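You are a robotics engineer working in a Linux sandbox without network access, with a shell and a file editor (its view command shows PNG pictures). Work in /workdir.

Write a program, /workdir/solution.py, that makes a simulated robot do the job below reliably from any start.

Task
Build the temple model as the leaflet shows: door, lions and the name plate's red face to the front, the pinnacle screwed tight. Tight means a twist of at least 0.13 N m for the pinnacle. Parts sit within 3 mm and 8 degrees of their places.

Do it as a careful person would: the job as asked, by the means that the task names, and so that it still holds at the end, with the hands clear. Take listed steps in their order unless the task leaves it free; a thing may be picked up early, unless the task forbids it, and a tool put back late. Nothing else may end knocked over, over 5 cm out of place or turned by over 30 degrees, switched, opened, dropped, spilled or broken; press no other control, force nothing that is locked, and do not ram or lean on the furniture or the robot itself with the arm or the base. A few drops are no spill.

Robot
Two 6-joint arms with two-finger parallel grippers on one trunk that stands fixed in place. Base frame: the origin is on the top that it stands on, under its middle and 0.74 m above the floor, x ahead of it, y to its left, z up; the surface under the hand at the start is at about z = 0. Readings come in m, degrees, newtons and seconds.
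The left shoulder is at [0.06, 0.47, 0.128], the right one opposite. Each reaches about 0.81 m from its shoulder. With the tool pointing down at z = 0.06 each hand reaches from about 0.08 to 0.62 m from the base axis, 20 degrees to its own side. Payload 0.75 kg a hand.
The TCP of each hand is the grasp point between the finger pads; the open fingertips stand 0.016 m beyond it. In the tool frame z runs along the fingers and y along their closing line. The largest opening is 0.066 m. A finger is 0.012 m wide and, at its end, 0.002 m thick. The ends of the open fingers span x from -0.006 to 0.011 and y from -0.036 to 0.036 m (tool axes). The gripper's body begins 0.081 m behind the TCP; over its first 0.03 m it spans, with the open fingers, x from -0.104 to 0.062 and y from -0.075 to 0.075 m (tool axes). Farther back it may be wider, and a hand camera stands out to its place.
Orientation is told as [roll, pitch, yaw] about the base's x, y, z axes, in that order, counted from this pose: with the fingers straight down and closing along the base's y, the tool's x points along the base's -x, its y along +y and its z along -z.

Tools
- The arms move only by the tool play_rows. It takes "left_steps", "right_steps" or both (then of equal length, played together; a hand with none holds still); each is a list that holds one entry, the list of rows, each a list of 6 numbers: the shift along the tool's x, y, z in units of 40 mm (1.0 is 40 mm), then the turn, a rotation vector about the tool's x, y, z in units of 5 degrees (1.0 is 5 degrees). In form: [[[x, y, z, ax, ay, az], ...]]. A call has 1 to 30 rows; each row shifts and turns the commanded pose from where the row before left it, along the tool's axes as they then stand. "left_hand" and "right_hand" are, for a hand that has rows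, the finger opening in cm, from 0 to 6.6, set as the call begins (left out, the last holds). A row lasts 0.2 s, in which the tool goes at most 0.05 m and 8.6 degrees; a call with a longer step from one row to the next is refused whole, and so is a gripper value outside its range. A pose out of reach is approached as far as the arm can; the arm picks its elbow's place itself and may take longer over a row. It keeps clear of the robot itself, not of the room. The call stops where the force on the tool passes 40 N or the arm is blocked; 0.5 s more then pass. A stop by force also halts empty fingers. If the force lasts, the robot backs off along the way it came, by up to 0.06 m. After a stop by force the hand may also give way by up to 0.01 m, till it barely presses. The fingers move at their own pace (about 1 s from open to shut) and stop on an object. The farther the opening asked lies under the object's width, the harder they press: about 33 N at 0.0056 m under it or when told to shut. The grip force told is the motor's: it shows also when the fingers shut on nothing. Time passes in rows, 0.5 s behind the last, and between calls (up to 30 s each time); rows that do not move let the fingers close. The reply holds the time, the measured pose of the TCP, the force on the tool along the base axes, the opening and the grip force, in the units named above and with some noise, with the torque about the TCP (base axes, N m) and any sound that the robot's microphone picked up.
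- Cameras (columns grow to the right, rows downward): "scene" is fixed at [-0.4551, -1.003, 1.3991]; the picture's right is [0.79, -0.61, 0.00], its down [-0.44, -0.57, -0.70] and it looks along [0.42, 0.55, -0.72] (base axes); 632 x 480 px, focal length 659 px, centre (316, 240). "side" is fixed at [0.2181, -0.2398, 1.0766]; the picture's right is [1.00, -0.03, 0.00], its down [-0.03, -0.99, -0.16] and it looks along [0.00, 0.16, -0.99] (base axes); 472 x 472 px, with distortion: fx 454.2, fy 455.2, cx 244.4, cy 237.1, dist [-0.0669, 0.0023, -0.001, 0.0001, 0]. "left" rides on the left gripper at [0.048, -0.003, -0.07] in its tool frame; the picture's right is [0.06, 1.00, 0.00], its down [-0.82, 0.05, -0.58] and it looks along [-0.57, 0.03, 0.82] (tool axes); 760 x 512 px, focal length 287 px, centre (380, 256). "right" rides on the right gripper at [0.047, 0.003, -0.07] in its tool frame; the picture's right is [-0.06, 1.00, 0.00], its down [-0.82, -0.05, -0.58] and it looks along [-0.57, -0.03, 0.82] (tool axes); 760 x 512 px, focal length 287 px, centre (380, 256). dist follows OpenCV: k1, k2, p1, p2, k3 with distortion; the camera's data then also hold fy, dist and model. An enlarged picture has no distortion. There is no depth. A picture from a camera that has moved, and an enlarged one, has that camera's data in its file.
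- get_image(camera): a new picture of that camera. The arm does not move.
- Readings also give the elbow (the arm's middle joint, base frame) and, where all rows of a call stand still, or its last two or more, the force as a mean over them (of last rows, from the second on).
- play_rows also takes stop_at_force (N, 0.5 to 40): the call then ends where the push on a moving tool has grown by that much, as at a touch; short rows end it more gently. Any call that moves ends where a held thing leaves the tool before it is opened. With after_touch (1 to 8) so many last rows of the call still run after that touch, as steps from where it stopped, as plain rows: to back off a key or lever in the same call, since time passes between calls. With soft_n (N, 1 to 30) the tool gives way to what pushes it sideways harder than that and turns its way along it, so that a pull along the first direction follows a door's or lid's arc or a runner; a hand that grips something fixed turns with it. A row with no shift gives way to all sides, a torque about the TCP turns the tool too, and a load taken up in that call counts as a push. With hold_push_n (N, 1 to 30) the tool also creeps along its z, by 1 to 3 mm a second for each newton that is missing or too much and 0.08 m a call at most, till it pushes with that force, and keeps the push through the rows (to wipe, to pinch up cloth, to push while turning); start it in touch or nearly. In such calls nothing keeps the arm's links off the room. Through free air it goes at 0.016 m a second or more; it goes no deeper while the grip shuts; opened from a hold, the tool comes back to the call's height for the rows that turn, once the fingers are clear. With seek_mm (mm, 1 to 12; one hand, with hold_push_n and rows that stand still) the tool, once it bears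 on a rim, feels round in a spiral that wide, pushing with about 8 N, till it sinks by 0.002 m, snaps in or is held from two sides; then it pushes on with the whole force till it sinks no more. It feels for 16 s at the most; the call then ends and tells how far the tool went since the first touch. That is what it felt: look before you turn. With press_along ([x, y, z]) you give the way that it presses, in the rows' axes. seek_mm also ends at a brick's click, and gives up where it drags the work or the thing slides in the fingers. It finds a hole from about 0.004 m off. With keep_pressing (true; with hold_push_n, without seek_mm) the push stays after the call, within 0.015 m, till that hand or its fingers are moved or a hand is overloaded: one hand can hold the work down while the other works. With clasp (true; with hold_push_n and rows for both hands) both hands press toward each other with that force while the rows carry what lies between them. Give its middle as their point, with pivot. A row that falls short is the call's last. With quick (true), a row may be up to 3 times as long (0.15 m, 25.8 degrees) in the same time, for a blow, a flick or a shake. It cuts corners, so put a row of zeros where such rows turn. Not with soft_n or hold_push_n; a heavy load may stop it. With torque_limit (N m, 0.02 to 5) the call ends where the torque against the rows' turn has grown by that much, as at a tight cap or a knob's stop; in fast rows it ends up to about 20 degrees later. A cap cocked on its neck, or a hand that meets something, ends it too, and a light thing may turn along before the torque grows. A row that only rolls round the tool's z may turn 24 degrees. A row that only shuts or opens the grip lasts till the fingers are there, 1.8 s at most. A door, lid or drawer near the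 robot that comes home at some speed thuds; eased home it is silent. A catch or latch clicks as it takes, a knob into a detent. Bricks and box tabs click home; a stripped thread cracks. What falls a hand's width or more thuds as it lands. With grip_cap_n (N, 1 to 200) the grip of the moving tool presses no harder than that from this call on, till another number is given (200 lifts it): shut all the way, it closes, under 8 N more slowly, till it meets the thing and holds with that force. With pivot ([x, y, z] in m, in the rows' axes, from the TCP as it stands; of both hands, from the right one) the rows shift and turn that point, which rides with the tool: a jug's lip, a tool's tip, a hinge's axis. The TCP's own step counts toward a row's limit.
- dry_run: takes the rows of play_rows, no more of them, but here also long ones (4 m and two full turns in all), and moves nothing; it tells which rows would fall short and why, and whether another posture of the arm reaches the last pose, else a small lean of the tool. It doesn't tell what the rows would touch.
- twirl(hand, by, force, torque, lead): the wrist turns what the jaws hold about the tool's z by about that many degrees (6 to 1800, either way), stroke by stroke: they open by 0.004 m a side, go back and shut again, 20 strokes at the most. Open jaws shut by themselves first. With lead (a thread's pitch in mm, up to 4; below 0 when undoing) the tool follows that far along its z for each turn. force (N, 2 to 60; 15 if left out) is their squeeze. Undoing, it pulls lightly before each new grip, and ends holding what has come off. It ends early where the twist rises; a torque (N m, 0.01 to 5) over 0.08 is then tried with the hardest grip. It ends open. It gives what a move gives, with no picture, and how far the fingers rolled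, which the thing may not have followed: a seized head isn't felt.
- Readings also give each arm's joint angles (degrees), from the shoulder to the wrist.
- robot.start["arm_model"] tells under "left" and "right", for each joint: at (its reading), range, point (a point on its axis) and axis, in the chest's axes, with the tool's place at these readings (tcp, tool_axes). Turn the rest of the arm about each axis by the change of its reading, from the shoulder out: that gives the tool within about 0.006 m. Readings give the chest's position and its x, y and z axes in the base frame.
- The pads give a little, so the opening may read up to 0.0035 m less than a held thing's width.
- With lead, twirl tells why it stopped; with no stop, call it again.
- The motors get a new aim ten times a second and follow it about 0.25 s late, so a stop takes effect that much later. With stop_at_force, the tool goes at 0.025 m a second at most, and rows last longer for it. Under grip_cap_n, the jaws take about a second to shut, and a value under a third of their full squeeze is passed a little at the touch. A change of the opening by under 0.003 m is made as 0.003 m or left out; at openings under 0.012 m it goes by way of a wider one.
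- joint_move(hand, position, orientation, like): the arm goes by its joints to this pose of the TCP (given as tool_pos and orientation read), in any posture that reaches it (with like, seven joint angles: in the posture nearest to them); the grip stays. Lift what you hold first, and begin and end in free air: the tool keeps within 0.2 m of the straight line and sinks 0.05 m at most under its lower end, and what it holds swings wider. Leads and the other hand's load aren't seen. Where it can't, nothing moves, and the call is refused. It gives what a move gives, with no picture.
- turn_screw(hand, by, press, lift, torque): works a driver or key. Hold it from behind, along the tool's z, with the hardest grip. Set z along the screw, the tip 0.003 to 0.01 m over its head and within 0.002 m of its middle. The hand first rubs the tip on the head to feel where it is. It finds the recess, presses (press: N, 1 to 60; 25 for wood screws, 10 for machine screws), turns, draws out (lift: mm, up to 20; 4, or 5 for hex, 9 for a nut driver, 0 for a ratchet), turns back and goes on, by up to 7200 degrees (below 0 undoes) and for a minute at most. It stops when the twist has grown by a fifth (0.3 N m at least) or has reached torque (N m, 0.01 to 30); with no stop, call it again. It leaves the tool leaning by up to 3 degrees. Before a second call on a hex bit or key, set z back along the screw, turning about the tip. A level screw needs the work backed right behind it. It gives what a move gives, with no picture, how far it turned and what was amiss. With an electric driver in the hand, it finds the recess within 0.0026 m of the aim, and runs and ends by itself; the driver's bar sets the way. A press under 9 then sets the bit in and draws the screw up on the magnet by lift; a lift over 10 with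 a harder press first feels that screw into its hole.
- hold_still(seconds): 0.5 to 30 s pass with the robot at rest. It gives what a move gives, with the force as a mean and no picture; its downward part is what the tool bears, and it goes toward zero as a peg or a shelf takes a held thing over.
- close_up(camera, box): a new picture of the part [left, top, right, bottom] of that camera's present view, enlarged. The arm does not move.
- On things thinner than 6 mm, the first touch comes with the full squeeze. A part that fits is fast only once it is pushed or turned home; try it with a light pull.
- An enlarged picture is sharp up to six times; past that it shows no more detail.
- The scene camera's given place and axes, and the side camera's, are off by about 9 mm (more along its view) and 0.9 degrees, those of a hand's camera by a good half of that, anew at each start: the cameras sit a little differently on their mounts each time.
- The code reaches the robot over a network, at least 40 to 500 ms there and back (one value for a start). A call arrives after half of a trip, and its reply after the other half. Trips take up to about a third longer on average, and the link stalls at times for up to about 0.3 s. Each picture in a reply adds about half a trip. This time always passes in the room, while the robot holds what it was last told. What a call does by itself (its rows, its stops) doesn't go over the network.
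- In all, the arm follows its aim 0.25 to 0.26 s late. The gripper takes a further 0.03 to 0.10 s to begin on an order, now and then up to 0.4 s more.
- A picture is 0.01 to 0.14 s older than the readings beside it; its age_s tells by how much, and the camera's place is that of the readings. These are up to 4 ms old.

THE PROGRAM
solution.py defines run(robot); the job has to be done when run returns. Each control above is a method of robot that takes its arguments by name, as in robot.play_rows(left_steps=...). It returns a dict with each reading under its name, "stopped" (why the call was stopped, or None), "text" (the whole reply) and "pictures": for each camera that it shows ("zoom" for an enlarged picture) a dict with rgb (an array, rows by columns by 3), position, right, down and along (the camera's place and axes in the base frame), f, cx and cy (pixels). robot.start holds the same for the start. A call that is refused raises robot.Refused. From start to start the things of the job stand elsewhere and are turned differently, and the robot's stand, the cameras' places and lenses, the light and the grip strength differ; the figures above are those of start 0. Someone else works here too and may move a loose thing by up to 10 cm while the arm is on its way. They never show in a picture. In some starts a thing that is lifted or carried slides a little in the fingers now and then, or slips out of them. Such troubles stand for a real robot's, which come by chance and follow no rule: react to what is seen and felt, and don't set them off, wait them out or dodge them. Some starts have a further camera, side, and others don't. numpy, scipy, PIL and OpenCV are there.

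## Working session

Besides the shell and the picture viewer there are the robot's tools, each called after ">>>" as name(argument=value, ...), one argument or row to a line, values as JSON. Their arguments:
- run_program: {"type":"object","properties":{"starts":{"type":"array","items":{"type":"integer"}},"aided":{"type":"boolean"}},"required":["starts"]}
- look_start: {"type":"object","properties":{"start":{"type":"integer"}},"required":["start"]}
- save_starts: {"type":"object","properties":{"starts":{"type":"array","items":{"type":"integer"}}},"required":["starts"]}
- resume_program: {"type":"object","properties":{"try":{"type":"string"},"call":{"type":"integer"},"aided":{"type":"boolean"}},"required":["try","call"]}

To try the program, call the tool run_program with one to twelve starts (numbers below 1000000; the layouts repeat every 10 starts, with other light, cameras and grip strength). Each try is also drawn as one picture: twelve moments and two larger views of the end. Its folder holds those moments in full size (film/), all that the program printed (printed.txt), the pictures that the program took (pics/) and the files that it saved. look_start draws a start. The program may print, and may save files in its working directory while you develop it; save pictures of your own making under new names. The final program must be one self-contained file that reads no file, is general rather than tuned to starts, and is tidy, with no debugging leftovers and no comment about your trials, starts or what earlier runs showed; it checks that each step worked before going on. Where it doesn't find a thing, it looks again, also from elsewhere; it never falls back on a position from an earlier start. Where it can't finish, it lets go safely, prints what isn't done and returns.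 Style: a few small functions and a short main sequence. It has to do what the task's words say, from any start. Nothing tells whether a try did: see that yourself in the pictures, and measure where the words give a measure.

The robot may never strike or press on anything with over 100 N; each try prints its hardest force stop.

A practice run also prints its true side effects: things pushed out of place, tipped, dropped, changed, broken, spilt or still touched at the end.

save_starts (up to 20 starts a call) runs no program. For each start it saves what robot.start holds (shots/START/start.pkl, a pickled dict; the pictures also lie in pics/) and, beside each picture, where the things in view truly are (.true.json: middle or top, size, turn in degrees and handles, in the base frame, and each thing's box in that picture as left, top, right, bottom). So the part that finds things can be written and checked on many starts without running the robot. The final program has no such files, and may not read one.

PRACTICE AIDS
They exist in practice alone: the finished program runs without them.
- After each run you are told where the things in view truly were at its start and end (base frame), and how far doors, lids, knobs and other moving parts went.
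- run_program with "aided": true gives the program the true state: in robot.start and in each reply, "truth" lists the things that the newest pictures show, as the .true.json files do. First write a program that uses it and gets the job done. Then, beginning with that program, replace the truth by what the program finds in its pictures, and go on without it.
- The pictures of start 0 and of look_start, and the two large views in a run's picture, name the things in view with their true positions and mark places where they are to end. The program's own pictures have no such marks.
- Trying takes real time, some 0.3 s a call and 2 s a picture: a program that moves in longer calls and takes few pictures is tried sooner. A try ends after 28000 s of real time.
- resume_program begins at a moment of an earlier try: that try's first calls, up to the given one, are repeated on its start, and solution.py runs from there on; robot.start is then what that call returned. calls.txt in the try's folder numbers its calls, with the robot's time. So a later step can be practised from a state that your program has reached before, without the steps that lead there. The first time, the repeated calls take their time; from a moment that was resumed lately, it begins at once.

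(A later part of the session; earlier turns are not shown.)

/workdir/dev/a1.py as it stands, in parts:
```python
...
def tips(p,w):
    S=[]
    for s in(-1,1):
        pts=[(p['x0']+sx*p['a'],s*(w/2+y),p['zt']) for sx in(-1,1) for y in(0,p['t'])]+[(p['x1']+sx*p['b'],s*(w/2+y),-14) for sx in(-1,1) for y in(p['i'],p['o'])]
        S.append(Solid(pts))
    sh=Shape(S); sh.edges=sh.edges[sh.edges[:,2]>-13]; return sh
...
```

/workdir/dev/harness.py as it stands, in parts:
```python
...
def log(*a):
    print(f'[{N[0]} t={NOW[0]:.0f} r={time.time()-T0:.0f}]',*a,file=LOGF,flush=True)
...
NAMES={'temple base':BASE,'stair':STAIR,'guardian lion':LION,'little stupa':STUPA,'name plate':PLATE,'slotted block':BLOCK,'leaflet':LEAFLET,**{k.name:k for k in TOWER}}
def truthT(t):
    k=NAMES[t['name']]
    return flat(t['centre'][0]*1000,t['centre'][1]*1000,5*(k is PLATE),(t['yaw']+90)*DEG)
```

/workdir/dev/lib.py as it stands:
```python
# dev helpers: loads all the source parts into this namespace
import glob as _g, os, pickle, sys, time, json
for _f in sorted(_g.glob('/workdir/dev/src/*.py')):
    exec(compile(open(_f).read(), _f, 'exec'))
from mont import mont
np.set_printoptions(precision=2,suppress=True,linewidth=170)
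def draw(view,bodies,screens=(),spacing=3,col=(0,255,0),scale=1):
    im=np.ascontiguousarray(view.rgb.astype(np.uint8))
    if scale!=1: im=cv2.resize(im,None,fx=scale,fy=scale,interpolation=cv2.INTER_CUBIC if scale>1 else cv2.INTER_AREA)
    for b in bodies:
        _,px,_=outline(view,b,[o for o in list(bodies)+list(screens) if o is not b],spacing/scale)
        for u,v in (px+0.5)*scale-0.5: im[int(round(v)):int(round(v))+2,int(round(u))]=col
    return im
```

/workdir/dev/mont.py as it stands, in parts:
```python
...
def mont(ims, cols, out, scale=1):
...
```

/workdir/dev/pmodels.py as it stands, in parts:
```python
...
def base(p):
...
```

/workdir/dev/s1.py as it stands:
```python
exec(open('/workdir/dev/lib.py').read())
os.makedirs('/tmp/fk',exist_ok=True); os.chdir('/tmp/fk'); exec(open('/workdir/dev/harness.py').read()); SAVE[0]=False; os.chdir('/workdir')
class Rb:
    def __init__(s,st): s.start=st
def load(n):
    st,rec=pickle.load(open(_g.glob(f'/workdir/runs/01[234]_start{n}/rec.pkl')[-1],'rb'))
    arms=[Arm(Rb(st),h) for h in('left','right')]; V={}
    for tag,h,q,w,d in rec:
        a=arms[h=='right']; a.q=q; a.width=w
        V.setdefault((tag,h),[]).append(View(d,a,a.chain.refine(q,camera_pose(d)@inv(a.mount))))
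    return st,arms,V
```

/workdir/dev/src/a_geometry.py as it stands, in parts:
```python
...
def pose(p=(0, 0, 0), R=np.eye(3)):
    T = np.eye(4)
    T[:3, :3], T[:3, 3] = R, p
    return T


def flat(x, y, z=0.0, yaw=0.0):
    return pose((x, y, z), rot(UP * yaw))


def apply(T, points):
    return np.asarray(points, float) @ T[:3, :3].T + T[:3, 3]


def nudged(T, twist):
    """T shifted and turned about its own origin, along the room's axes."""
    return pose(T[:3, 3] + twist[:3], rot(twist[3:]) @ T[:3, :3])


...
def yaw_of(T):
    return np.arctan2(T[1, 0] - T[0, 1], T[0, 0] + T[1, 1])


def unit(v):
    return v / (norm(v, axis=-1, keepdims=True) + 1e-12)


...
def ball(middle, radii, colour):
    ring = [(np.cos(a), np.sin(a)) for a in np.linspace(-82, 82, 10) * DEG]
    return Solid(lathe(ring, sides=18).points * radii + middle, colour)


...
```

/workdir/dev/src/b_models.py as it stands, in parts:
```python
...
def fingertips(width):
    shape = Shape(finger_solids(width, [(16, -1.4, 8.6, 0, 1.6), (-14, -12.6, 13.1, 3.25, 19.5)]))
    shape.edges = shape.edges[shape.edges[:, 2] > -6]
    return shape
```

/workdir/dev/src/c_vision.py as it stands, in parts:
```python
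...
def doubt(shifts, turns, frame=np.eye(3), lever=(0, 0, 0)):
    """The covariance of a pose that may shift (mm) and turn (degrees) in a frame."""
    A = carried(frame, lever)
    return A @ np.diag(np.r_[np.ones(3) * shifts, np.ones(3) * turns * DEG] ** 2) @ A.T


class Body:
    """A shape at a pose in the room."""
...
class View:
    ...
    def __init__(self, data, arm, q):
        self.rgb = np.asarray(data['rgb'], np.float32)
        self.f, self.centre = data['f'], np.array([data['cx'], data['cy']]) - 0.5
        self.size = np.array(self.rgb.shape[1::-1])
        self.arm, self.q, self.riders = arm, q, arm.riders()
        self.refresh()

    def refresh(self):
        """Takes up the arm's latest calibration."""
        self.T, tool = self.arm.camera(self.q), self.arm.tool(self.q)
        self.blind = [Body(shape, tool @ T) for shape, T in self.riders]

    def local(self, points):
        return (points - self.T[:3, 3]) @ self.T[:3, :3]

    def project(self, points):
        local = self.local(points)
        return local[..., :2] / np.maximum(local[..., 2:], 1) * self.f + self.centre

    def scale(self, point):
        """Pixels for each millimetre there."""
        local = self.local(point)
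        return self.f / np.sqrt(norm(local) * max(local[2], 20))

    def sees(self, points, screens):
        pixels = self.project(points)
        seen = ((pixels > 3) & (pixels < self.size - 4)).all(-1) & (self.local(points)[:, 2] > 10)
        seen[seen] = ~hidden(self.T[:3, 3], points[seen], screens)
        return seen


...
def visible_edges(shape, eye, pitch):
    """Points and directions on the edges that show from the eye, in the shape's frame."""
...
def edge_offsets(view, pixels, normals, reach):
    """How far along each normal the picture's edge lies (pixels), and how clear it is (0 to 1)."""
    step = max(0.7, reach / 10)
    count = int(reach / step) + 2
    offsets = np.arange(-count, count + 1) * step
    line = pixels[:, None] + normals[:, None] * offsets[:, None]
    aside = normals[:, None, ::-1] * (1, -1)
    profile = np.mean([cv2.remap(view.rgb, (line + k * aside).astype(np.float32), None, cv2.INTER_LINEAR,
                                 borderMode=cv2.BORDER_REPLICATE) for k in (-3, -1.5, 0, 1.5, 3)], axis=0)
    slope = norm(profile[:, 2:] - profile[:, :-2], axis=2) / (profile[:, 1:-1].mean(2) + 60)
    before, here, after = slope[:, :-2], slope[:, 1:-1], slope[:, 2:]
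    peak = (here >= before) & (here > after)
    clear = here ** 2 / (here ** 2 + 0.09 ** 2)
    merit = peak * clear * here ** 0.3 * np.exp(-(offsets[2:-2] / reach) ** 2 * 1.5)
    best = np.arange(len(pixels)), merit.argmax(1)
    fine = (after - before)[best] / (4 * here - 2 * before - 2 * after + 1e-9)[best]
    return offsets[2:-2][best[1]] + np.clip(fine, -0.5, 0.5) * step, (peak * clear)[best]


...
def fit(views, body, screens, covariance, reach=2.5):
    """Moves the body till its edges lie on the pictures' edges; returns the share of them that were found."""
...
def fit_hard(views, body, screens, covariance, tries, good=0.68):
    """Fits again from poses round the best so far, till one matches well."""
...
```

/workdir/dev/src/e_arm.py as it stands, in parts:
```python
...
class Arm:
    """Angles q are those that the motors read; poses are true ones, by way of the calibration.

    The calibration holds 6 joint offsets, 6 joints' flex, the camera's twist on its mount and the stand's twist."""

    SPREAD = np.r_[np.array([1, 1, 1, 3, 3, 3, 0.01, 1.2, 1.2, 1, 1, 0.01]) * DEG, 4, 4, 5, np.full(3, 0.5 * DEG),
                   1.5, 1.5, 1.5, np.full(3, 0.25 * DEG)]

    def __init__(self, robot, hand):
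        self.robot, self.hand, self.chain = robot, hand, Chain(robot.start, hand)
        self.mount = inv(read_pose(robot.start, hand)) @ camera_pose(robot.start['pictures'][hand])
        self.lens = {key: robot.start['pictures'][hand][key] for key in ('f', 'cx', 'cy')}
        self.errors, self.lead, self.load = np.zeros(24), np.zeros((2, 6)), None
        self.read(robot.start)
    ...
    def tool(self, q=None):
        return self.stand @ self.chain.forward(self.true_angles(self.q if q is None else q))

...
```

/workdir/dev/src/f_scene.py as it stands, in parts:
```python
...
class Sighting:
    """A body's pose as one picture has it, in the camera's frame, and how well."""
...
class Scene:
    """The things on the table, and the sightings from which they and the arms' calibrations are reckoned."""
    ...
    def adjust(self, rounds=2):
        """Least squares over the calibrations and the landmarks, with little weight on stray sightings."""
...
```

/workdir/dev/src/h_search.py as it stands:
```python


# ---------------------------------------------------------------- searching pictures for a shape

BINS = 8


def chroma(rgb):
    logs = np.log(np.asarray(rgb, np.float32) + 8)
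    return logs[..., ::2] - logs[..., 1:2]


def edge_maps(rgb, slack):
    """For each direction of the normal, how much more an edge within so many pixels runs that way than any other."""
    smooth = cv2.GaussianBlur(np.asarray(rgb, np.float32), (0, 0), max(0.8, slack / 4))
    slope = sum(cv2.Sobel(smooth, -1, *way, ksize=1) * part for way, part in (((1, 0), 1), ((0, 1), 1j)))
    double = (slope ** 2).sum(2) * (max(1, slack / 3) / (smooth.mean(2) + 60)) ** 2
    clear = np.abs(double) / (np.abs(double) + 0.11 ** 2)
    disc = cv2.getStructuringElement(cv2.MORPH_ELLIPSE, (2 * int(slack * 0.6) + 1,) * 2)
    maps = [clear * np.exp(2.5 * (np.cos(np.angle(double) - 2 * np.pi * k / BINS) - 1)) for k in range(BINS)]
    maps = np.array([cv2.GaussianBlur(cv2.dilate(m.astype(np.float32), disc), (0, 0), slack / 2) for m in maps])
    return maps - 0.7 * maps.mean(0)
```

View /workdir/dev/m.png

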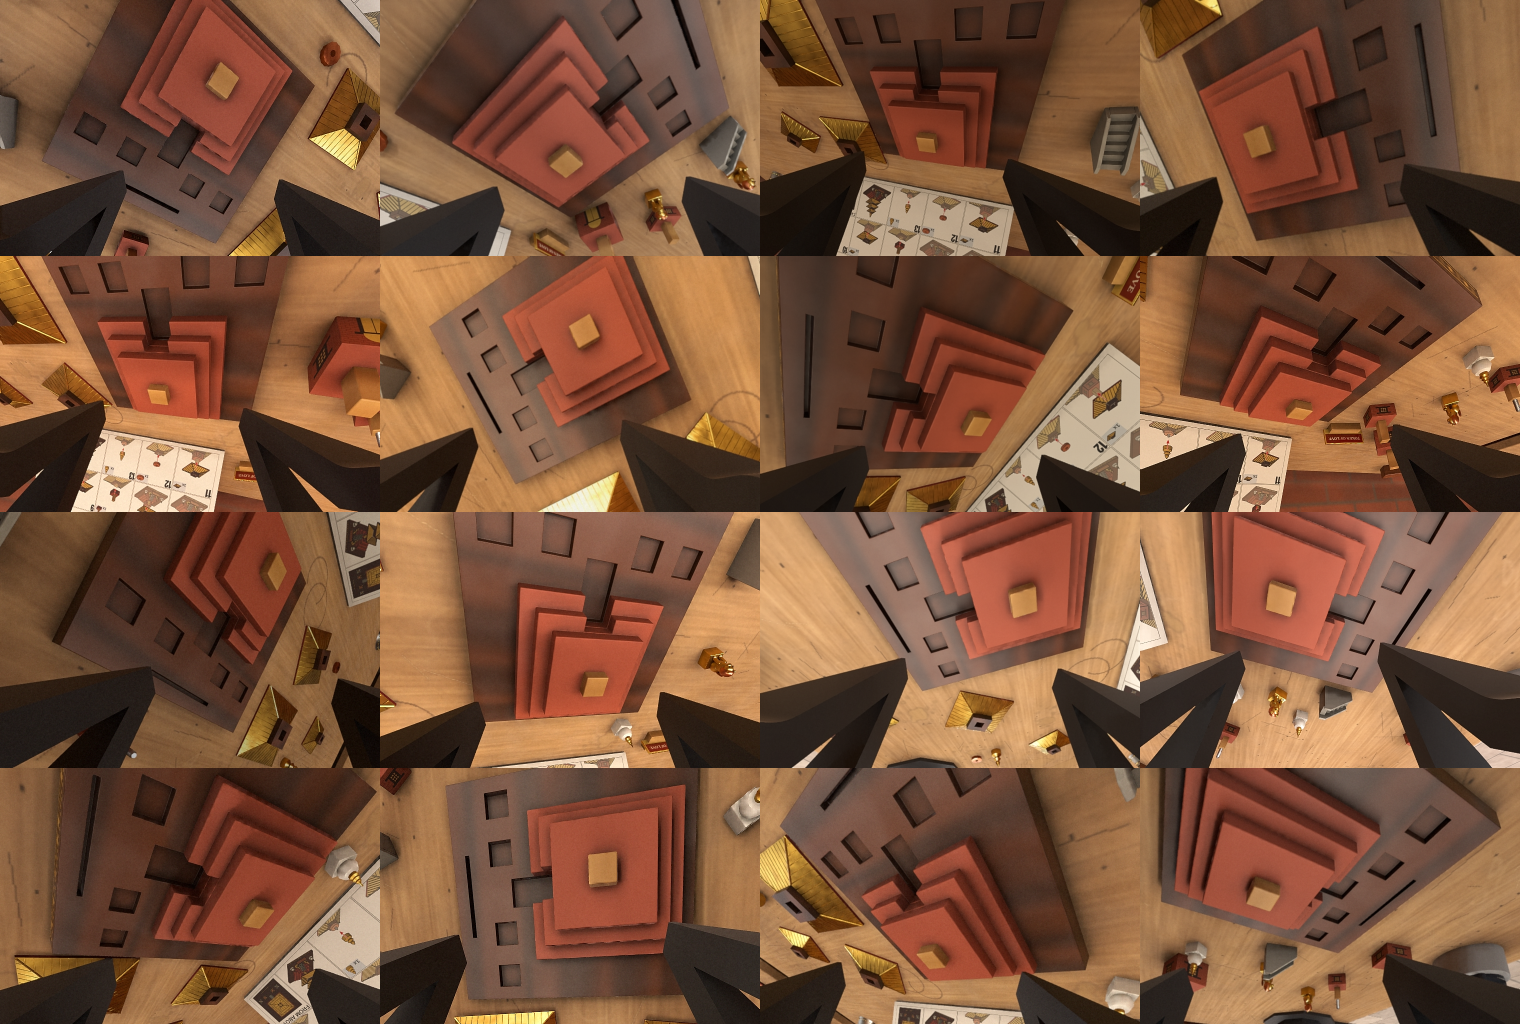

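```bash
cd /workdir; cat >> dev/src/h_search.py <<'E'


def colour_maps(rgb, table):
    return np.zeros((6, *rgb.shape[:2]), np.float32)


class Window:
    """The part of a view round some points, as maps of edges and colours; known things are blanked out."""

    def __init__(self, view, points, slack, known):
        pixels = view.project(points)
        self.low = np.clip(pixels.min(0), 0, view.size - 9).astype(int)
        high = np.clip(pixels.max(0), self.low + 9, view.size).astype(int)
        self.view, scale = view, view.scale(points.mean(0))
        self.zoom = min(1, 2.5 / (slack * scale))
        rgb = view.rgb[self.low[1]:high[1], self.low[0]:high[0]]
        rgb = cv2.resize(rgb, None, fx=self.zoom, fy=self.zoom, interpolation=cv2.INTER_AREA)
        free = np.ones(rgb.shape[:2], np.float32)
        for body in [*view.blind, *known]:
            for solid in body.shape.solids:
                corners = apply(body.T, solid.points)
                if view.local(corners)[:, 2].max() > 10:
                    cv2.fillConvexPoly(free, cv2.convexHull(np.clip(self.pixels(corners), -2e4, 2e4).astype(np.int32)), 0)
        free = cv2.erode(free, np.ones((5, 5)))
        maps = [*edge_maps(rgb, max(1.7, slack * scale * self.zoom)), *colour_maps(rgb, view.table), free]
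        self.maps = np.pad(np.array(maps, np.float32) * free, ((0, 0), (1, 1), (1, 1)))

    def pixels(self, points):
        return (self.view.project(points) - self.low + 0.5) * self.zoom - 0.5

    def read(self, layers, points, shifts):
        """For each shift of the points, the mean of what their layers hold, and the share of them that show."""
        u, v = np.moveaxis(self.pixels(points + shifts[:, None]) + 1.5, -1, 0)
        u, v = np.clip(u, 0, self.maps.shape[2] - 1).astype(int), np.clip(v, 0, self.maps.shape[1] - 1).astype(int)
        return np.array([self.maps[layers, v, u].mean(1), self.maps[-1, v, u].mean(1)])

    def scores(self, shape, T, shifts):
        """Edge and colour evidence for the shape at each shift from a pose."""
        eye = apply(inv(T), self.view.T[:3, 3])
        points, along = visible_edges(shape, eye, shape.reach / 10)
        points = apply(T, points)
        du, dv = (self.pixels(points + along @ T[:3, :3].T * 0.1) - self.pixels(points)).T
        edges = self.read(np.round(np.arctan2(du, -dv) / np.pi * BINS).astype(int) % BINS, points, shifts)
        return edges


def locate(views, shape, rests, centre, radius, slack, known=()):
    """The best score and pose of the shape, in any of these ways of resting, within a radius of the centre."""
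    steps = np.arange(-int(radius / slack), int(radius / slack) + 1) * slack
    shifts = np.array([(x, y, 0) for x in steps for y in steps if np.hypot(x, y) <= radius])
    span = apply(flat(*centre[:2]), box(*[2 * (radius + shape.reach)] * 2, (0, shape.size[2])).points)
    windows = [Window(view, span, slack, known) for view in views]
    poses = [flat(*centre[:2]) @ rest for rest in rests]
    sums = np.array([sum(window.scores(shape, T, shifts) for window in windows) for T in poses])
    score = sums[:, 0] / (sums[:, 1] + 0.3)
    best, shift = np.unravel_index(score.argmax(), score.shape)
    return score.max(), pose(shifts[shift]) @ poses[best]
E
python3 - <<'E'
p='/workdir/dev/src/c_vision.py'; s=open(p).read()
s=s.replace("self.rgb = np.asarray(data['rgb'], np.float32)","self.rgb, self.table = np.asarray(data['rgb'], np.uint8), 0")
s=s.replace("""    profile = np.mean([cv2.remap(view.rgb, (line + k * aside).astype(np.float32), None, cv2.INTER_LINEAR,
                                 borderMode=cv2.BORDER_REPLICATE) for k in (-3, -1.5, 0, 1.5, 3)], axis=0)""","""    profile = np.mean([cv2.remap(view.rgb, (line + k * aside).astype(np.float32), None, cv2.INTER_LINEAR,
                                 borderMode=cv2.BORDER_REPLICATE) for k in (-3, -1.5, 0, 1.5, 3)], axis=0, dtype=np.float32)""")
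open(p,'w').write(s)
E
cat > dev/s2.py <<'E'
exec(open('/workdir/dev/s1.py').read())
out={}
for n in map(int,sys.argv[1:]):
    st,arms,V=load(n); S=Scene(arms); tb=[truthT(t) for t in st['truth'] if t['name']=='temple base'][0]; base=None
    for a in arms[::-1]:
        view=V['tips',a.hand][0]; view.blind, tips = [], Body(fingertips(a.width), a.tool(view.q))
        m=fit([view], tips, [], doubt(5, 0.4, lever=tips.T[:3, 3] - view.T[:3, 3]), 8); S.sightings.append(Sighting(view, tips, [], None)); S.adjust()
        o=[f'tips {m:.2f}']
        for k,v in enumerate(V['base',a.hand]):
            v.refresh(); t=time.time()
            if k==0:
                rests=[flat(0,0,0,y*DEG) for y in range(0,360,6)] if base is None else [flat(0,0,0,yaw_of(base.T)+y*DEG) for y in range(-9,10,3)]
                sc,T=locate([v],BASE.shape,rests,tb[:3,3]+(15,-15,0),70,5)
                sc2,T=locate([v],BASE.shape,[flat(0,0,0,yaw_of(T)+y*DEG) for y in np.arange(-4,5,1)],T[:3,3],10,2.5)
                b=Body(BASE.shape,T); m=fit_hard([v],b,[],doubt(6,2.5),10)
                o.append(f'loc {sc:.2f} {sc2:.2f} m={m:.2f} {gap(b.T,tb)/U6} {time.time()-t:.1f}s')
                if base is None: base=S.add(BASE,flat(*T[:2,3],0,yaw_of(T)),doubt((30,30,.05),(.02,.02,10)))
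            else:
                b=Body(BASE.shape,base.T); m=fit_hard([v],b,[],doubt(4,1.5),10); o.append(f'{m:.2f}({norm(gap(b.T,base.T)[:3]):.1f})')
            if m>.6: S.sightings.append(Sighting(v,b,[],base)); S.adjust(3)
        print(n,a.hand,*o)
    print('   base',gap(base.T,tb)/U6,np.array([s.miss for s in S.sightings]).round(1))
    pickle.dump(([a.errors for a in arms],base.T),open(f'/workdir/dev/cal_{n}.pkl','wb'))
E
export OMP_NUM_THREADS=1 OPENBLAS_NUM_THREADS=1; (python3 dev/s2.py 20 21 22 23 > dev/o1.txt &  python3 dev/s2.py 25 26 27 28 29 > dev/o2.txt; wait); cat dev/o1.txt dev/o2.txt
```

```text
20 right tips 0.79 loc 0.34 0.32 m=0.69 [ 8.42 -4.32 -2.92 -1.58 -3.07  2.87] 0.8s 0.80(2.9) 0.74(1.4) 0.81(0.4) 0.72(0.6)
20 left tips 0.48 loc 0.33 0.29 m=0.53 [ -4.     2.98 -10.37   0.65   2.27  -2.61] 0.8s 0.82(11.1) 0.88(10.1) 0.44(4.4) 0.80(9.4)
   base [-2.03  2.1  -0.   -0.01 -0.    0.46] [0.9 0.6 0.7 0.7 0.8 0.7 4.4 6.3 3.5 6.2]
21 right tips 0.82 loc 0.33 0.33 m=0.82 [ 2.01  6.    1.59  1.19 -1.07  0.82] 0.6s 0.84(1.7) 0.75(0.2) 0.87(0.5) 0.85(0.9)
21 left tips 0.60 loc 0.36 0.37 m=0.78 [ 8.06 -9.91  0.76 -0.67 -2.26 -1.64] 0.2s 0.83(8.6) 0.37(6.1) 0.80(5.0) 0.84(5.1)
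   base [-4.73 -0.12 -0.   -0.01 -0.   -0.01] [0.7 0.5 1.1 0.4 0.3 1.2 5.7 4.1 4.  3.8 5.3]
22 right tips 0.80 loc 0.35 0.34 m=0.73 [ 7.8   5.59  1.75 -0.19 -2.34  0.54] 0.6s 0.67(3.7) 0.70(3.0) 0.73(0.4) 0.65(1.0)
22 left tips 0.78 loc 0.34 0.34 m=0.71 [ 0.89  0.54 -3.12 -0.47  0.4   1.38] 0.2s 0.78(2.0) 0.82(0.9) 0.80(3.5) 0.78(0.4)
   base [-1.77 -0.12  0.   -0.   -0.   -0.2 ] [0.9 1.2 1.1 0.5 0.8 1.5 0.5 0.8 0.5 0.5 0.7 0.6]
23 right tips 0.50 loc 0.33 0.34 m=0.71 [-0.07 12.77  0.09  2.5  -0.89  0.14] 0.6s 0.76(3.6) 0.80(4.0) 0.77(0.5) 0.68(4.9)
23 left tips 0.80 loc 0.34 0.34 m=0.75 [-7.29 -7.41  1.74 -2.07  1.62  1.08] 0.2s 0.82(3.3) 0.87(1.3) 0.81(2.8) 0.81(0.4)
   base [-4.38  1.77 -0.    0.   -0.   -0.24] [6.4 1.5 2.8 1.8 1.8 4.1 0.4 0.9 1.4 0.9 0.7 0.5]
25 right tips 0.81 loc 0.29 0.25 m=0.80 [-5.58 -3.59 -3.87  3.31  4.17 -5.06] 1.1s 0.89(4.6) 0.81(1.7) 0.86(0.5) 0.86(0.4)
25 left tips 0.76 loc 0.30 0.24 m=0.67 [-16.36 -20.59   4.29  -4.36   1.67   0.39] 0.9s 0.83(2.5) 0.78(1.2) 0.80(0.6) 0.77(0.3)
   base [-5.47  2.44 -0.   -0.    0.    0.48] [0.6 0.5 1.  0.6 0.8 0.9 0.6 1.3 0.7 0.6 0.7 0.3]
26 right tips 0.60 loc 0.32 0.26 m=0.79 [-1.85  4.69  9.7   1.52 -0.33 -0.23] 0.8s 0.41(8.6) 0.46(7.1) 0.87(4.4) 0.85(6.3)
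26 left tips 0.32 loc 0.25 0.19 m=0.24 [14.81 19.54 -8.04 -0.95 -0.18 -0.7 ] 0.8s 0.44(13.8) 0.17(7.6) 0.77(7.3) 0.21(3.0)
   base [ 2.92 -8.33  0.   -0.    0.   -0.93] [4.7 2.2 2.  2.1 0.4 0.3]
27 right tips 0.81 loc 0.34 0.33 m=0.85 [-8.5  -0.97  1.43  1.14  2.31  1.75] 0.5s 0.86(1.6) 0.86(1.6) 0.86(0.4) 0.80(0.9)
27 left tips 0.75 loc 0.36 0.34 m=0.78 [ 4.62  8.77 -2.28  1.77 -0.64 -0.41] 0.2s 0.83(0.7) 0.73(1.7) 0.77(0.3) 0.75(0.4)
   base [ 2.37 -2.95  0.   -0.   -0.   -0.21] [0.7 0.6 0.6 0.5 0.8 0.8 0.6 0.6 0.7 0.5 0.4 0.5]
28 right tips 0.31 loc 0.33 0.30 m=0.84 [ 3.7   4.8   7.43 -1.45  1.39 -1.94] 0.5s 0.49(9.5) 0.22(21.0) 0.48(2.6) 0.19(4.8)
28 left tips 0.77 loc 0.35 0.35 m=0.74 [ 5.14 11.03 -0.29  1.17  0.82  0.43] 0.2s 0.72(4.7) 0.82(1.4) 0.84(0.8) 0.78(0.3)
   base [12.83  3.24  0.   -0.    0.    0.24] [0.2 0.7 0.7 1.  0.7 0.8 0.5 0.5]
29 right tips 0.79 loc 0.33 0.26 m=0.71 [-0.05 -7.2  -6.76 -1.43 -1.04  1.74] 1.1s 0.78(3.6) 0.71(1.0) 0.79(0.2) 0.79(0.4)
29 left tips 0.78 loc 0.30 0.24 m=0.68 [ 3.09 -9.62  8.85 -0.7  -3.86 -2.37] 0.8s 0.83(0.9) 0.79(0.7) 0.73(1.2) 0.68(1.1)
   base [-1.24  2.97  0.   -0.    0.    0.42] [0.7 0.7 0.8 0.7 0.4 0.6 0.8 1.1 1.1 1.4 0.8 1.3]
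```

```bash
cd /workdir; cat > dev/s3.py <<'E'
exec(open('/workdir/dev/s1.py').read())
ims=[]
for n,h in ((20,'left'),(21,'left'),(23,'right'),(26,'right'),(26,'left'),(28,'right')):
    st,arms,V=load(n); a=arms[h=='right']
    view=V['tips',h][0]; view.blind, tips = [], Body(fingertips(a.width), a.tool(view.q)); t0=Body(tips.shape,tips.T)
    m=fit([view], tips, [], doubt(5, 0.4, lever=tips.T[:3, 3] - view.T[:3, 3]), 8)
    im=draw(view,[tips]); view.rgb=im; im=draw(view,[t0],col=(255,0,0)); ims.append(cv2.resize(im,None,fx=.66,fy=.66,interpolation=cv2.INTER_AREA))
    m2=fit_hard([V['tips',h][0]],t0,[],doubt(5, 0.4, lever=tips.T[:3, 3] - view.T[:3, 3]),0); print(n,h,m,view.scale(tips.middle))
mont(ims,3,'dev/m.png')
E
python3 dev/s3.py
```

```text
20 left 0.47672373 5.887371500281207
21 left 0.59776044 5.677052211552478
23 right 0.49992344 5.584710637430431
26 right 0.59609556 5.593116991581297
26 left 0.31663126 6.395754056306676
28 right 0.30761716 5.6807131943674545
```

View /workdir/dev/m.png

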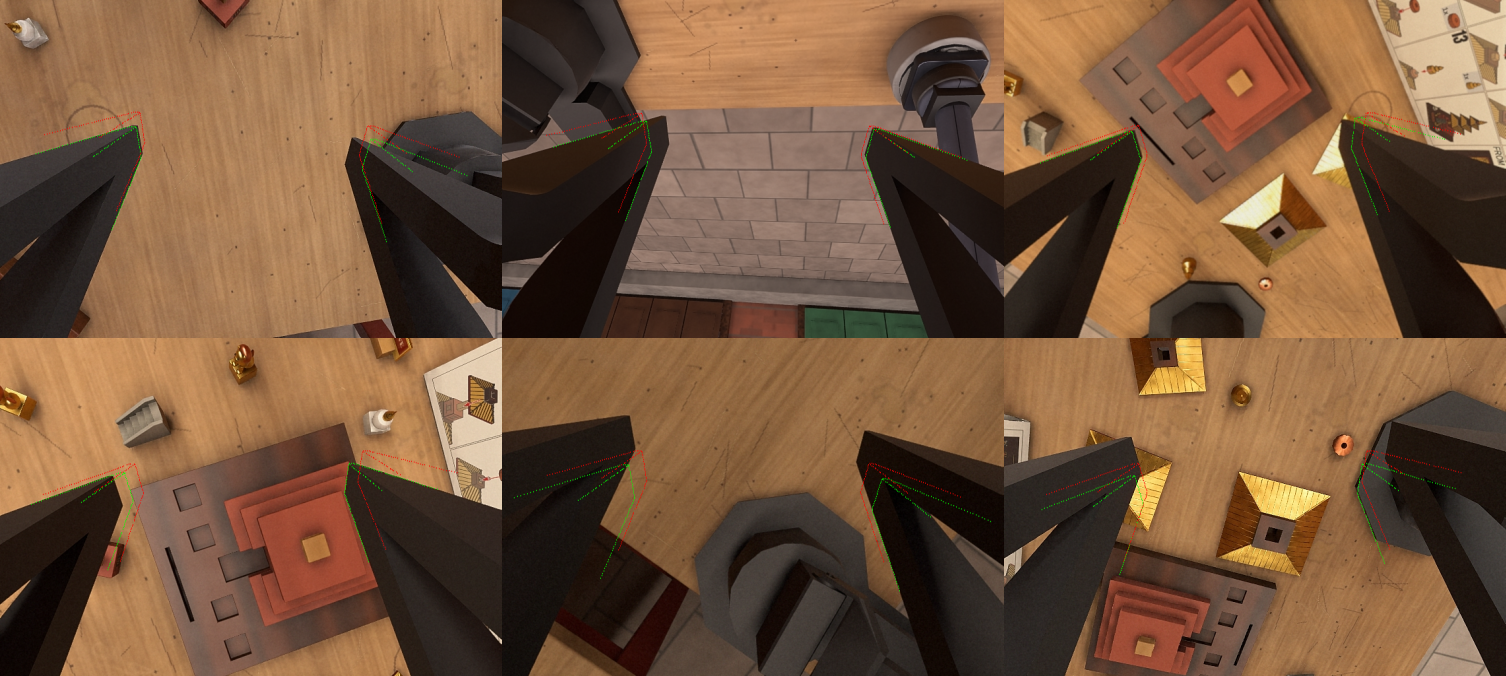

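```bash
cd /workdir; python3 - <<'E'
p='/workdir/dev/src/h_search.py'; s=open(p).read()
s=s[:s.index('def locate(')]+'''def grid(radius, step, axes=2):
    """Shifts that fill a disc, or a ball."""
    steps = np.arange(-int(radius / step), int(radius / step) + 1) * step
    shifts = np.array(list(itertools.product(steps, steps, steps if axes == 3 else [0])), float)
    return shifts[norm(shifts, axis=1) <= radius]


def search(views, shape, poses, shifts, slack, known=()):
    """The best score of the shape in any of the poses and shifted by any of the shifts, and the pose that has it."""
    points = np.vstack([apply(T, shape.points) for T in poses])
    span = box(*zip(points.min(0) + shifts.min(0) - 4, points.max(0) + shifts.max(0) + 4)).points
    windows = [Window(view, span, slack, known) for view in views]
    sums = np.array([sum(window.scores(shape, T, shifts) for window in windows) for T in poses])
    score = sums[:, 0] / (sums[:, 1] + 0.3)
    best, shift = np.unravel_index(score.argmax(), score.shape)
    return score.max(), pose(shifts[shift]) @ poses[best]


def turns_of(T, degrees):
    return [nudged(T, np.r_[0, 0, 0, UP * turn * DEG]) for turn in degrees]
'''
open(p,'w').write(s)
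p='/workdir/dev/src/e_arm.py'; s=open(p).read()
s=s.replace("DEG, 4, 4, 5, np.full","DEG, 5, 5, 6, np.full"); open(p,'w').write(s)
p='/workdir/dev/s2.py'; s=open(p).read()
s=s.replace("        m=fit([view], tips, [], doubt(5, 0.4, lever=tips.T[:3, 3] - view.T[:3, 3]), 8);","        _,tips.T=search([view],tips.shape,[tips.T],grid(20,1.5,3),1.5); m=fit([view], tips, [], doubt(3, 0.4, lever=tips.T[:3, 3] - view.T[:3, 3]), 2);")
s=s.replace("sc,T=locate([v],BASE.shape,rests,tb[:3,3]+(15,-15,0),70,5)","sc,T=search([v],BASE.shape,[pose(tb[:3,3]+(15,-15,0))@r for r in rests],grid(70,5),5)")
s=s.replace("sc2,T=locate([v],BASE.shape,[flat(0,0,0,yaw_of(T)+y*DEG) for y in np.arange(-4,5,1)],T[:3,3],10,2.5)","sc2,T=search([v],BASE.shape,turns_of(T,range(-4,5)),grid(12,2.5,3),2.5)")
s=s.replace("b=Body(BASE.shape,base.T); m=fit_hard([v],b,[],doubt(4,1.5),10)","_,T=search([v],BASE.shape,turns_of(base.T,(-2,0,2)),grid(14,2.5,3),2.5); b=Body(BASE.shape,T); m=fit_hard([v],b,[],doubt(4,1.5),10)")
s=s.replace("    print('   base',","    print('   mount',*[a.errors[12:15] for a in arms],'base',")
open(p,'w').write(s)
E
export OMP_NUM_THREADS=1 OPENBLAS_NUM_THREADS=1; (python3 dev/s2.py 20 21 22 23 > dev/o1.txt &  python3 dev/s2.py 25 26 27 28 29 > dev/o2.txt; wait); cat dev/o1.txt dev/o2.txt
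```

```text
20 right tips 0.79 loc 0.34 0.32 m=0.68 [ 8.46 -4.31 -2.95 -1.58 -3.1   2.85] 0.8s 0.80(2.9) 0.74(1.4) 0.81(0.4) 0.72(0.6)
20 left tips 0.79 loc 0.34 0.35 m=0.86 [-8.18  3.52 -1.    0.49  2.41 -2.57] 0.2s 0.83(1.2) 0.88(0.5) 0.83(0.4) 0.87(0.3)
   mount [ 5.83  2.75 -3.36] [-1.25 -0.02  7.02] base [ 1.15  1.11  0.   -0.    0.   -0.11] [0.9 0.7 0.6 0.7 0.9 0.6 0.9 0.6 0.5 0.7 0.6 0.6]
21 right tips 0.82 loc 0.33 0.34 m=0.82 [ 1.99  6.    1.59  1.19 -1.06  0.83] 0.6s 0.83(1.7) 0.75(0.2) 0.87(0.5) 0.85(0.9)
21 left tips 0.75 loc 0.33 0.38 m=0.78 [ 1.17 -5.81  7.41 -0.99 -1.55 -1.06] 0.2s 0.84(1.9) 0.83(0.2) 0.82(0.4) 0.85(0.3)
   mount [ 4.36 -4.51 -8.11] [-1.3  -1.71  3.65] base [-3.97 -0.41  0.    0.    0.   -0.18] [0.7 0.5 1.1 0.4 0.3 1.2 0.7 0.4 0.2 0.3 0.4 0.5]
22 right tips 0.80 loc 0.35 0.35 m=0.73 [ 7.72  5.5   1.76 -0.22 -2.31  0.53] 0.7s 0.67(3.9) 0.70(2.8) 0.73(0.4) 0.65(1.0)
22 left tips 0.78 loc 0.34 0.36 m=0.71 [ 0.99  0.61 -3.16 -0.46  0.38  1.41] 0.2s 0.78(2.0) 0.83(0.7) 0.80(3.6) 0.78(0.4)
   mount [ 3.18 -5.04 -0.82] [-4.55 -3.08 -1.84] base [-1.79 -0.11  0.   -0.   -0.   -0.19] [0.9 1.2 1.1 0.5 0.8 1.5 0.5 0.8 0.5 0.5 0.7 0.6]
23 right tips 0.78 loc 0.30 0.33 m=0.71 [ 1.44 11.21  6.91  2.35 -0.72  0.66] 0.6s 0.77(2.4) 0.80(1.4) 0.78(0.5) 0.68(1.2)
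23 left tips 0.80 loc 0.34 0.35 m=0.75 [-7.32 -7.36  1.77 -2.06  1.64  1.09] 0.2s 0.82(1.9) 0.87(1.0) 0.81(1.7) 0.81(0.4)
   mount [ 2.35 -1.71 -6.18] [ 5.53  5.17 -6.9 ] base [-3.9  -0.09 -0.   -0.   -0.   -0.03] [0.7 0.7 0.7 0.8 0.8 1.1 0.4 1.  1.3 0.8 0.6 0.6]
25 right tips 0.81 loc 0.29 0.25 m=0.80 [-5.61 -3.59 -3.8   3.31  4.18 -5.03] 1.0s 0.90(4.6) 0.81(1.7) 0.86(0.4) 0.86(0.5)
25 left tips 0.76 loc 0.30 0.27 m=0.36 [-10.95 -20.4    4.47  -4.33   1.75   0.34] 1.0s 0.34(15.2) 0.80(19.8) 0.80(4.6) 0.77(2.0)
   mount [ 4.57  2.99 -3.22] [  5.32  -1.4  -10.75] base [-5.4   2.16  0.   -0.    0.    0.49] [0.5 0.5 0.9 0.5 0.8 0.9 0.5 0.4 0.7 0.5]
26 right tips 0.80 loc 0.34 0.38 m=0.80 [ 0.45  8.86  6.96  1.86 -0.13 -0.62] 0.7s 0.85(5.5) 0.88(1.8) 0.87(0.7) 0.85(0.7)
26 left tips 0.84 loc 0.31 0.34 m=0.74 [ 7.53 16.26 -8.17  1.82  0.36  0.37] 0.2s 0.80(8.4) 0.69(1.6) 0.80(0.2) 0.79(0.7)
   mount [-9.24  3.27 -2.79] [1.57 4.2  5.29] base [-2.79 -1.7   0.    0.    0.   -0.42] [0.9 1.4 1.1 0.8 1.4 0.9 0.9 0.5 1.2 0.9 1.  1.2]
27 right tips 0.81 loc 0.34 0.35 m=0.85 [-8.47 -0.95  1.43  1.14  2.3   1.75] 0.6s 0.86(1.6) 0.86(1.6) 0.86(0.4) 0.80(0.9)
27 left tips 0.75 loc 0.36 0.36 m=0.78 [ 4.65  8.73 -2.3   1.75 -0.65 -0.4 ] 0.2s 0.83(0.6) 0.74(1.7) 0.77(0.3) 0.75(0.4)
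   mount [-0.14 -1.77  2.01] [-1.91  2.18  2.73] base [ 2.4  -2.95  0.   -0.   -0.   -0.21] [0.7 0.6 0.6 0.5 0.8 0.9 0.6 0.6 0.7 0.5 0.4 0.5]
28 right tips 0.72 loc 0.36 0.39 m=0.87 [-2.81 -5.59 -1.38 -1.49  1.46 -2.05] 0.6s 0.85(1.9) 0.87(2.1) 0.87(0.4) 0.86(0.2)
28 left tips 0.78 loc 0.36 0.35 m=0.74 [ 5.27 11.02 -0.24  1.16  0.78  0.46] 0.2s 0.79(2.8) 0.82(0.2) 0.84(0.8) 0.78(0.3)
   mount [-1.05 -4.88  7.82] [-10.88  -2.63   6.36] base [ 3.91 -1.7   0.   -0.    0.   -0.49] [0.9 0.5 0.8 0.9 0.8 0.5 0.7 1.  0.6 0.5 0.5 0.5]
29 right tips 0.79 loc 0.33 0.35 m=0.71 [ 0.   -7.13 -6.72 -1.42 -1.06  1.72] 0.6s 0.78(3.8) 0.71(0.9) 0.79(0.2) 0.79(0.4)
29 left tips 0.78 loc 0.30 0.30 m=0.69 [ 3.11 -9.68  8.94 -0.71 -3.78 -2.44] 0.2s 0.83(0.8) 0.80(0.8) 0.73(1.2) 0.68(1.1)
   mount [5.75 2.35 0.97] [-0.62  2.92  7.72] base [-1.13  2.99  0.   -0.    0.    0.39] [0.6 0.7 0.8 0.7 0.4 0.6 0.9 1.  1.1 1.3 0.7 1.3]
```

```bash
cd /workdir; cat >> dev/s1.py <<'E'
def calibrated(n):
    st,arms,V=load(n); errs,B=pickle.load(open(f'/workdir/dev/cal_{n}.pkl','rb'))
    for a,e in zip(arms,errs): a.errors=e
    for vs in V.values():
        for v in vs: v.refresh()
    tb=[truthT(t) for t in st['truth'] if t['name']=='temple base'][0]; G=B@inv(tb)
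    th={}
    for s in (n,n-10,n-20):
        tr=st['truth'] if s==n else sum([json.load(open(f)) if isinstance(json.load(open(f)),list) else json.load(open(f)).get('things',[]) for f in _g.glob(f'/workdir/shots/{s}/pics/*.true.json')],[])
        for t in tr:
            if t['name'] in NAMES: th.setdefault((t['name'],round(t['centre'][0],2),round(t['centre'][1],2)),t)
    bodies=[]
    for t in th.values():
        b=Body(NAMES[t['name']].shape,G@truthT(t),NAMES[t['name']]); b.t=t
        if not any(o.kind is b.kind and norm(o.T[:3,3]-b.T[:3,3])<20 for o in bodies): bodies.append(b)
    return st,arms,V,bodies
ALL=(20,21,22,23,25,26,27,28,29)
E
cat > dev/s3.py <<'E'
exec(open('/workdir/dev/s1.py').read())
data={}; tabs=[]
for n in ALL:
    st,arms,V,B=calibrated(n)
    print(n,len(B),[ (b.T[:2,3].round(),round(yaw_of(b.T)/DEG),b.t['size']) for b in B if b.kind is LEAFLET])
    for h in('left','right'):
        vs=V['survey',h]; cells=np.mgrid[60:520:9,-560:400:9,0:1].reshape(3,-1).T.astype(float); cs=[]
        for v in vs:
            ok=v.sees(cells,v.blind); px=v.project(cells[ok]).round().astype(int); cs.append(v.rgb[px[:,1],px[:,0]])
        tab=np.median(chroma(np.vstack(cs)),0); print('   ',h,tab,np.array([np.median(chroma(c),0) for c in cs if len(c)>300]).std(0))
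        for v,c in zip(vs,cs):
            if len(c)<100: continue
            lum=np.log(np.median(c[:,1])+8.); sm=cv2.GaussianBlur(v.rgb,(0,0),1)
            def feats(p):
                px=v.project(p).round().astype(int); c=sm[px[:,1],px[:,0]]; return np.c_[chroma(c)-tab,np.log(c[:,1]+8.)-lum]
            ok=v.sees(cells,v.blind+B)&(norm(cells[:,:2],axis=1)>130)&(norm(np.abs(cells[:,:2])-(30,470),axis=1)>200)
            data.setdefault('table',[]).append(feats(cells[ok]))
            for b in B:
                if b.kind is LEAFLET or b.t['tilt']>20: continue
                F=b.shape.faces; p=apply(b.T,F[:,:3]+.1*F[:,3:6]); nn=F[:,3:6]@b.T[:3,:3].T
                w=(unit(v.T[:3,3]-p)*nn).sum(1); k=w>RANDOM.uniform(size=len(w))
                k[k]=v.sees(p[k],v.blind+B)
                for c in range(6):
                    m=k&(F[:,7]==c)
                    if m.any(): data.setdefault((b.kind.name,c),[]).append(feats(p[m]))
data={k:np.vstack(v) for k,v in data.items()}; pickle.dump(data,open('dev/col.pkl','wb'))
ims=[]
for k,d in data.items():
    H=np.histogram2d(d[:,1],d[:,0],bins=100,range=((-1.2,.8),(-.8,1.2)))[0]; H=np.sqrt(H/H.max())*255
    im=np.dstack([cv2.resize(H,(250,250),interpolation=cv2.INTER_NEAREST)]*3).astype(np.uint8); im[150,:]=im[:,100]=(0,90,0); im[0]=im[:,0]=255
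    cv2.putText(im,str(k),(3,14),0,.45,(255,255,0),1); ims.append(im); print(k,len(d),np.median(d,0),d.std(0))
mont(ims,6,'dev/m.png')
E
python3 dev/s3.py
```

```text
20 16 []
    left [ 0.29 -0.34] [0.01 0.01]
    right [ 0.26 -0.33] [0.01 0.01]
21 17 [(array([ 615., -231.]), 0, [0.42, 0.193, 0.265])]
    left [ 0.34 -0.37] [0.01 0.  ]
    right [ 0.27 -0.32] [0.01 0.01]
22 16 []
    left [ 0.34 -0.45] [0.01 0.  ]
    right [ 0.3  -0.41] [0.01 0.01]
23 17 [(array([ 636., -285.]), -2, [0.42, 0.193, 0.265])]
    left [ 0.35 -0.44] [0.01 0.01]
    right [ 0.34 -0.47] [0.01 0.01]
25 16 []
    left [ 0.3  -0.43] [0.01 0.01]
    right [ 0.36 -0.45] [0.01 0.02]
26 17 [(array([ 642., -232.]), -1, [0.42, 0.193, 0.265])]
    left [ 0.32 -0.42] [0.01 0.01]
    right [ 0.32 -0.41] [0.01 0.01]
27 17 [(array([ 612., -136.]), 2, [0.42, 0.193, 0.265])]
    left [ 0.28 -0.37] [0.   0.01]
    right [ 0.28 -0.34] [0.01 0.01]
28 16 []
    left [ 0.34 -0.41] [0.01 0.01]
    right [ 0.32 -0.41] [0.02 0.02]
29 17 [(array([ 633., -121.]), -3, [0.42, 0.193, 0.265])]
    left [ 0.3 -0.4] [0.   0.03]
    right [ 0.29 -0.37] [0.01 0.02]
table 132290 [-0.   -0.    0.03] [0.03 0.03 0.14]
('stupa', 0) 7328 [ 0.06 -0.38 -0.2 ] [0.11 0.3  0.32]
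('stupa', 2) 53090 [-0.16  0.24  0.17] [0.07 0.08 0.29]
('name plate', 0) 7363 [ 0.11 -0.39 -0.28] [0.11 0.22 0.38]
('name plate', 1) 10767 [ 0.26 -0.26 -0.48] [0.23 0.19 0.37]
('ground storey', 1) 32784 [ 0.37  0.07 -0.59] [0.12 0.11 0.38]
('ground storey', 4) 6743 [ 0.12 -0.19 -0.23] [0.11 0.12 0.37]
('lotus ring', 5) 69294 [ 0.3  -0.15 -0.36] [0.22 0.17 0.52]
('slotted block', 4) 51906 [ 0.05 -0.15 -0.14] [0.06 0.1  0.33]
('base', 3) 37627 [ 0.    0.21 -0.4 ] [0.09 0.1  0.32]
('stair', 2) 53324 [-0.16  0.22 -0.34] [0.08 0.08 0.34]
('lion', 0) 55794 [ 0.18 -0.59 -0.49] [0.14 0.34 0.37]
('lion', 5) 16342 [ 0.38 -0.36 -0.73] [0.2  0.27 0.41]
('large roof', 0) 40346 [ 0.04 -0.48 -0.07] [0.18 0.25 0.47]
('large roof', 1) 586 [ 0.04 -0.07 -0.24] [0.17 0.18 0.45]
('middle storey', 1) 35391 [ 0.35  0.09 -0.54] [0.11 0.1  0.34]
('middle storey', 4) 9281 [ 0.14 -0.16 -0.38] [0.12 0.13 0.35]
('middle roof', 0) 44307 [ 0.06 -0.5  -0.15] [0.19 0.29 0.51]
('middle roof', 1) 1352 [ 0.03 -0.15 -0.08] [0.21 0.2  0.52]
('middle roof', 3) 7474 [ 0.11  0.08 -0.7 ] [0.1  0.19 0.44]
('base', 1) 21265 [ 0.36  0.11 -0.37] [0.06 0.04 0.32]
('base', 4) 730 [ 0.06 -0.12  0.12] [0.09 0.08 0.35]
('large roof', 3) 6637 [ 0.02  0.18 -0.51] [0.1  0.17 0.46]
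('top storey', 1) 25528 [ 0.35  0.07 -0.6 ] [0.12 0.11 0.41]
('top storey', 2) 1525 [-0.11  0.25 -0.08] [0.11 0.12 0.36]
('top storey', 4) 4999 [ 0.16 -0.17 -0.42] [0.12 0.14 0.34]
('small roof', 0) 37133 [ 0.04 -0.47 -0.2 ] [0.22 0.31 0.58]
('small roof', 1) 891 [ 0.02 -0.13 -0.15] [0.17 0.16 0.42]
('ground storey', 0) 564 [ 0.04 -0.44 -0.22] [0.04 0.12 0.22]
('pinnacle', 0) 14829 [ 0.16 -0.59 -0.48] [0.13 0.28 0.37]
('small roof', 3) 5207 [ 0.12  0.07 -0.8 ] [0.11 0.19 0.53]
```

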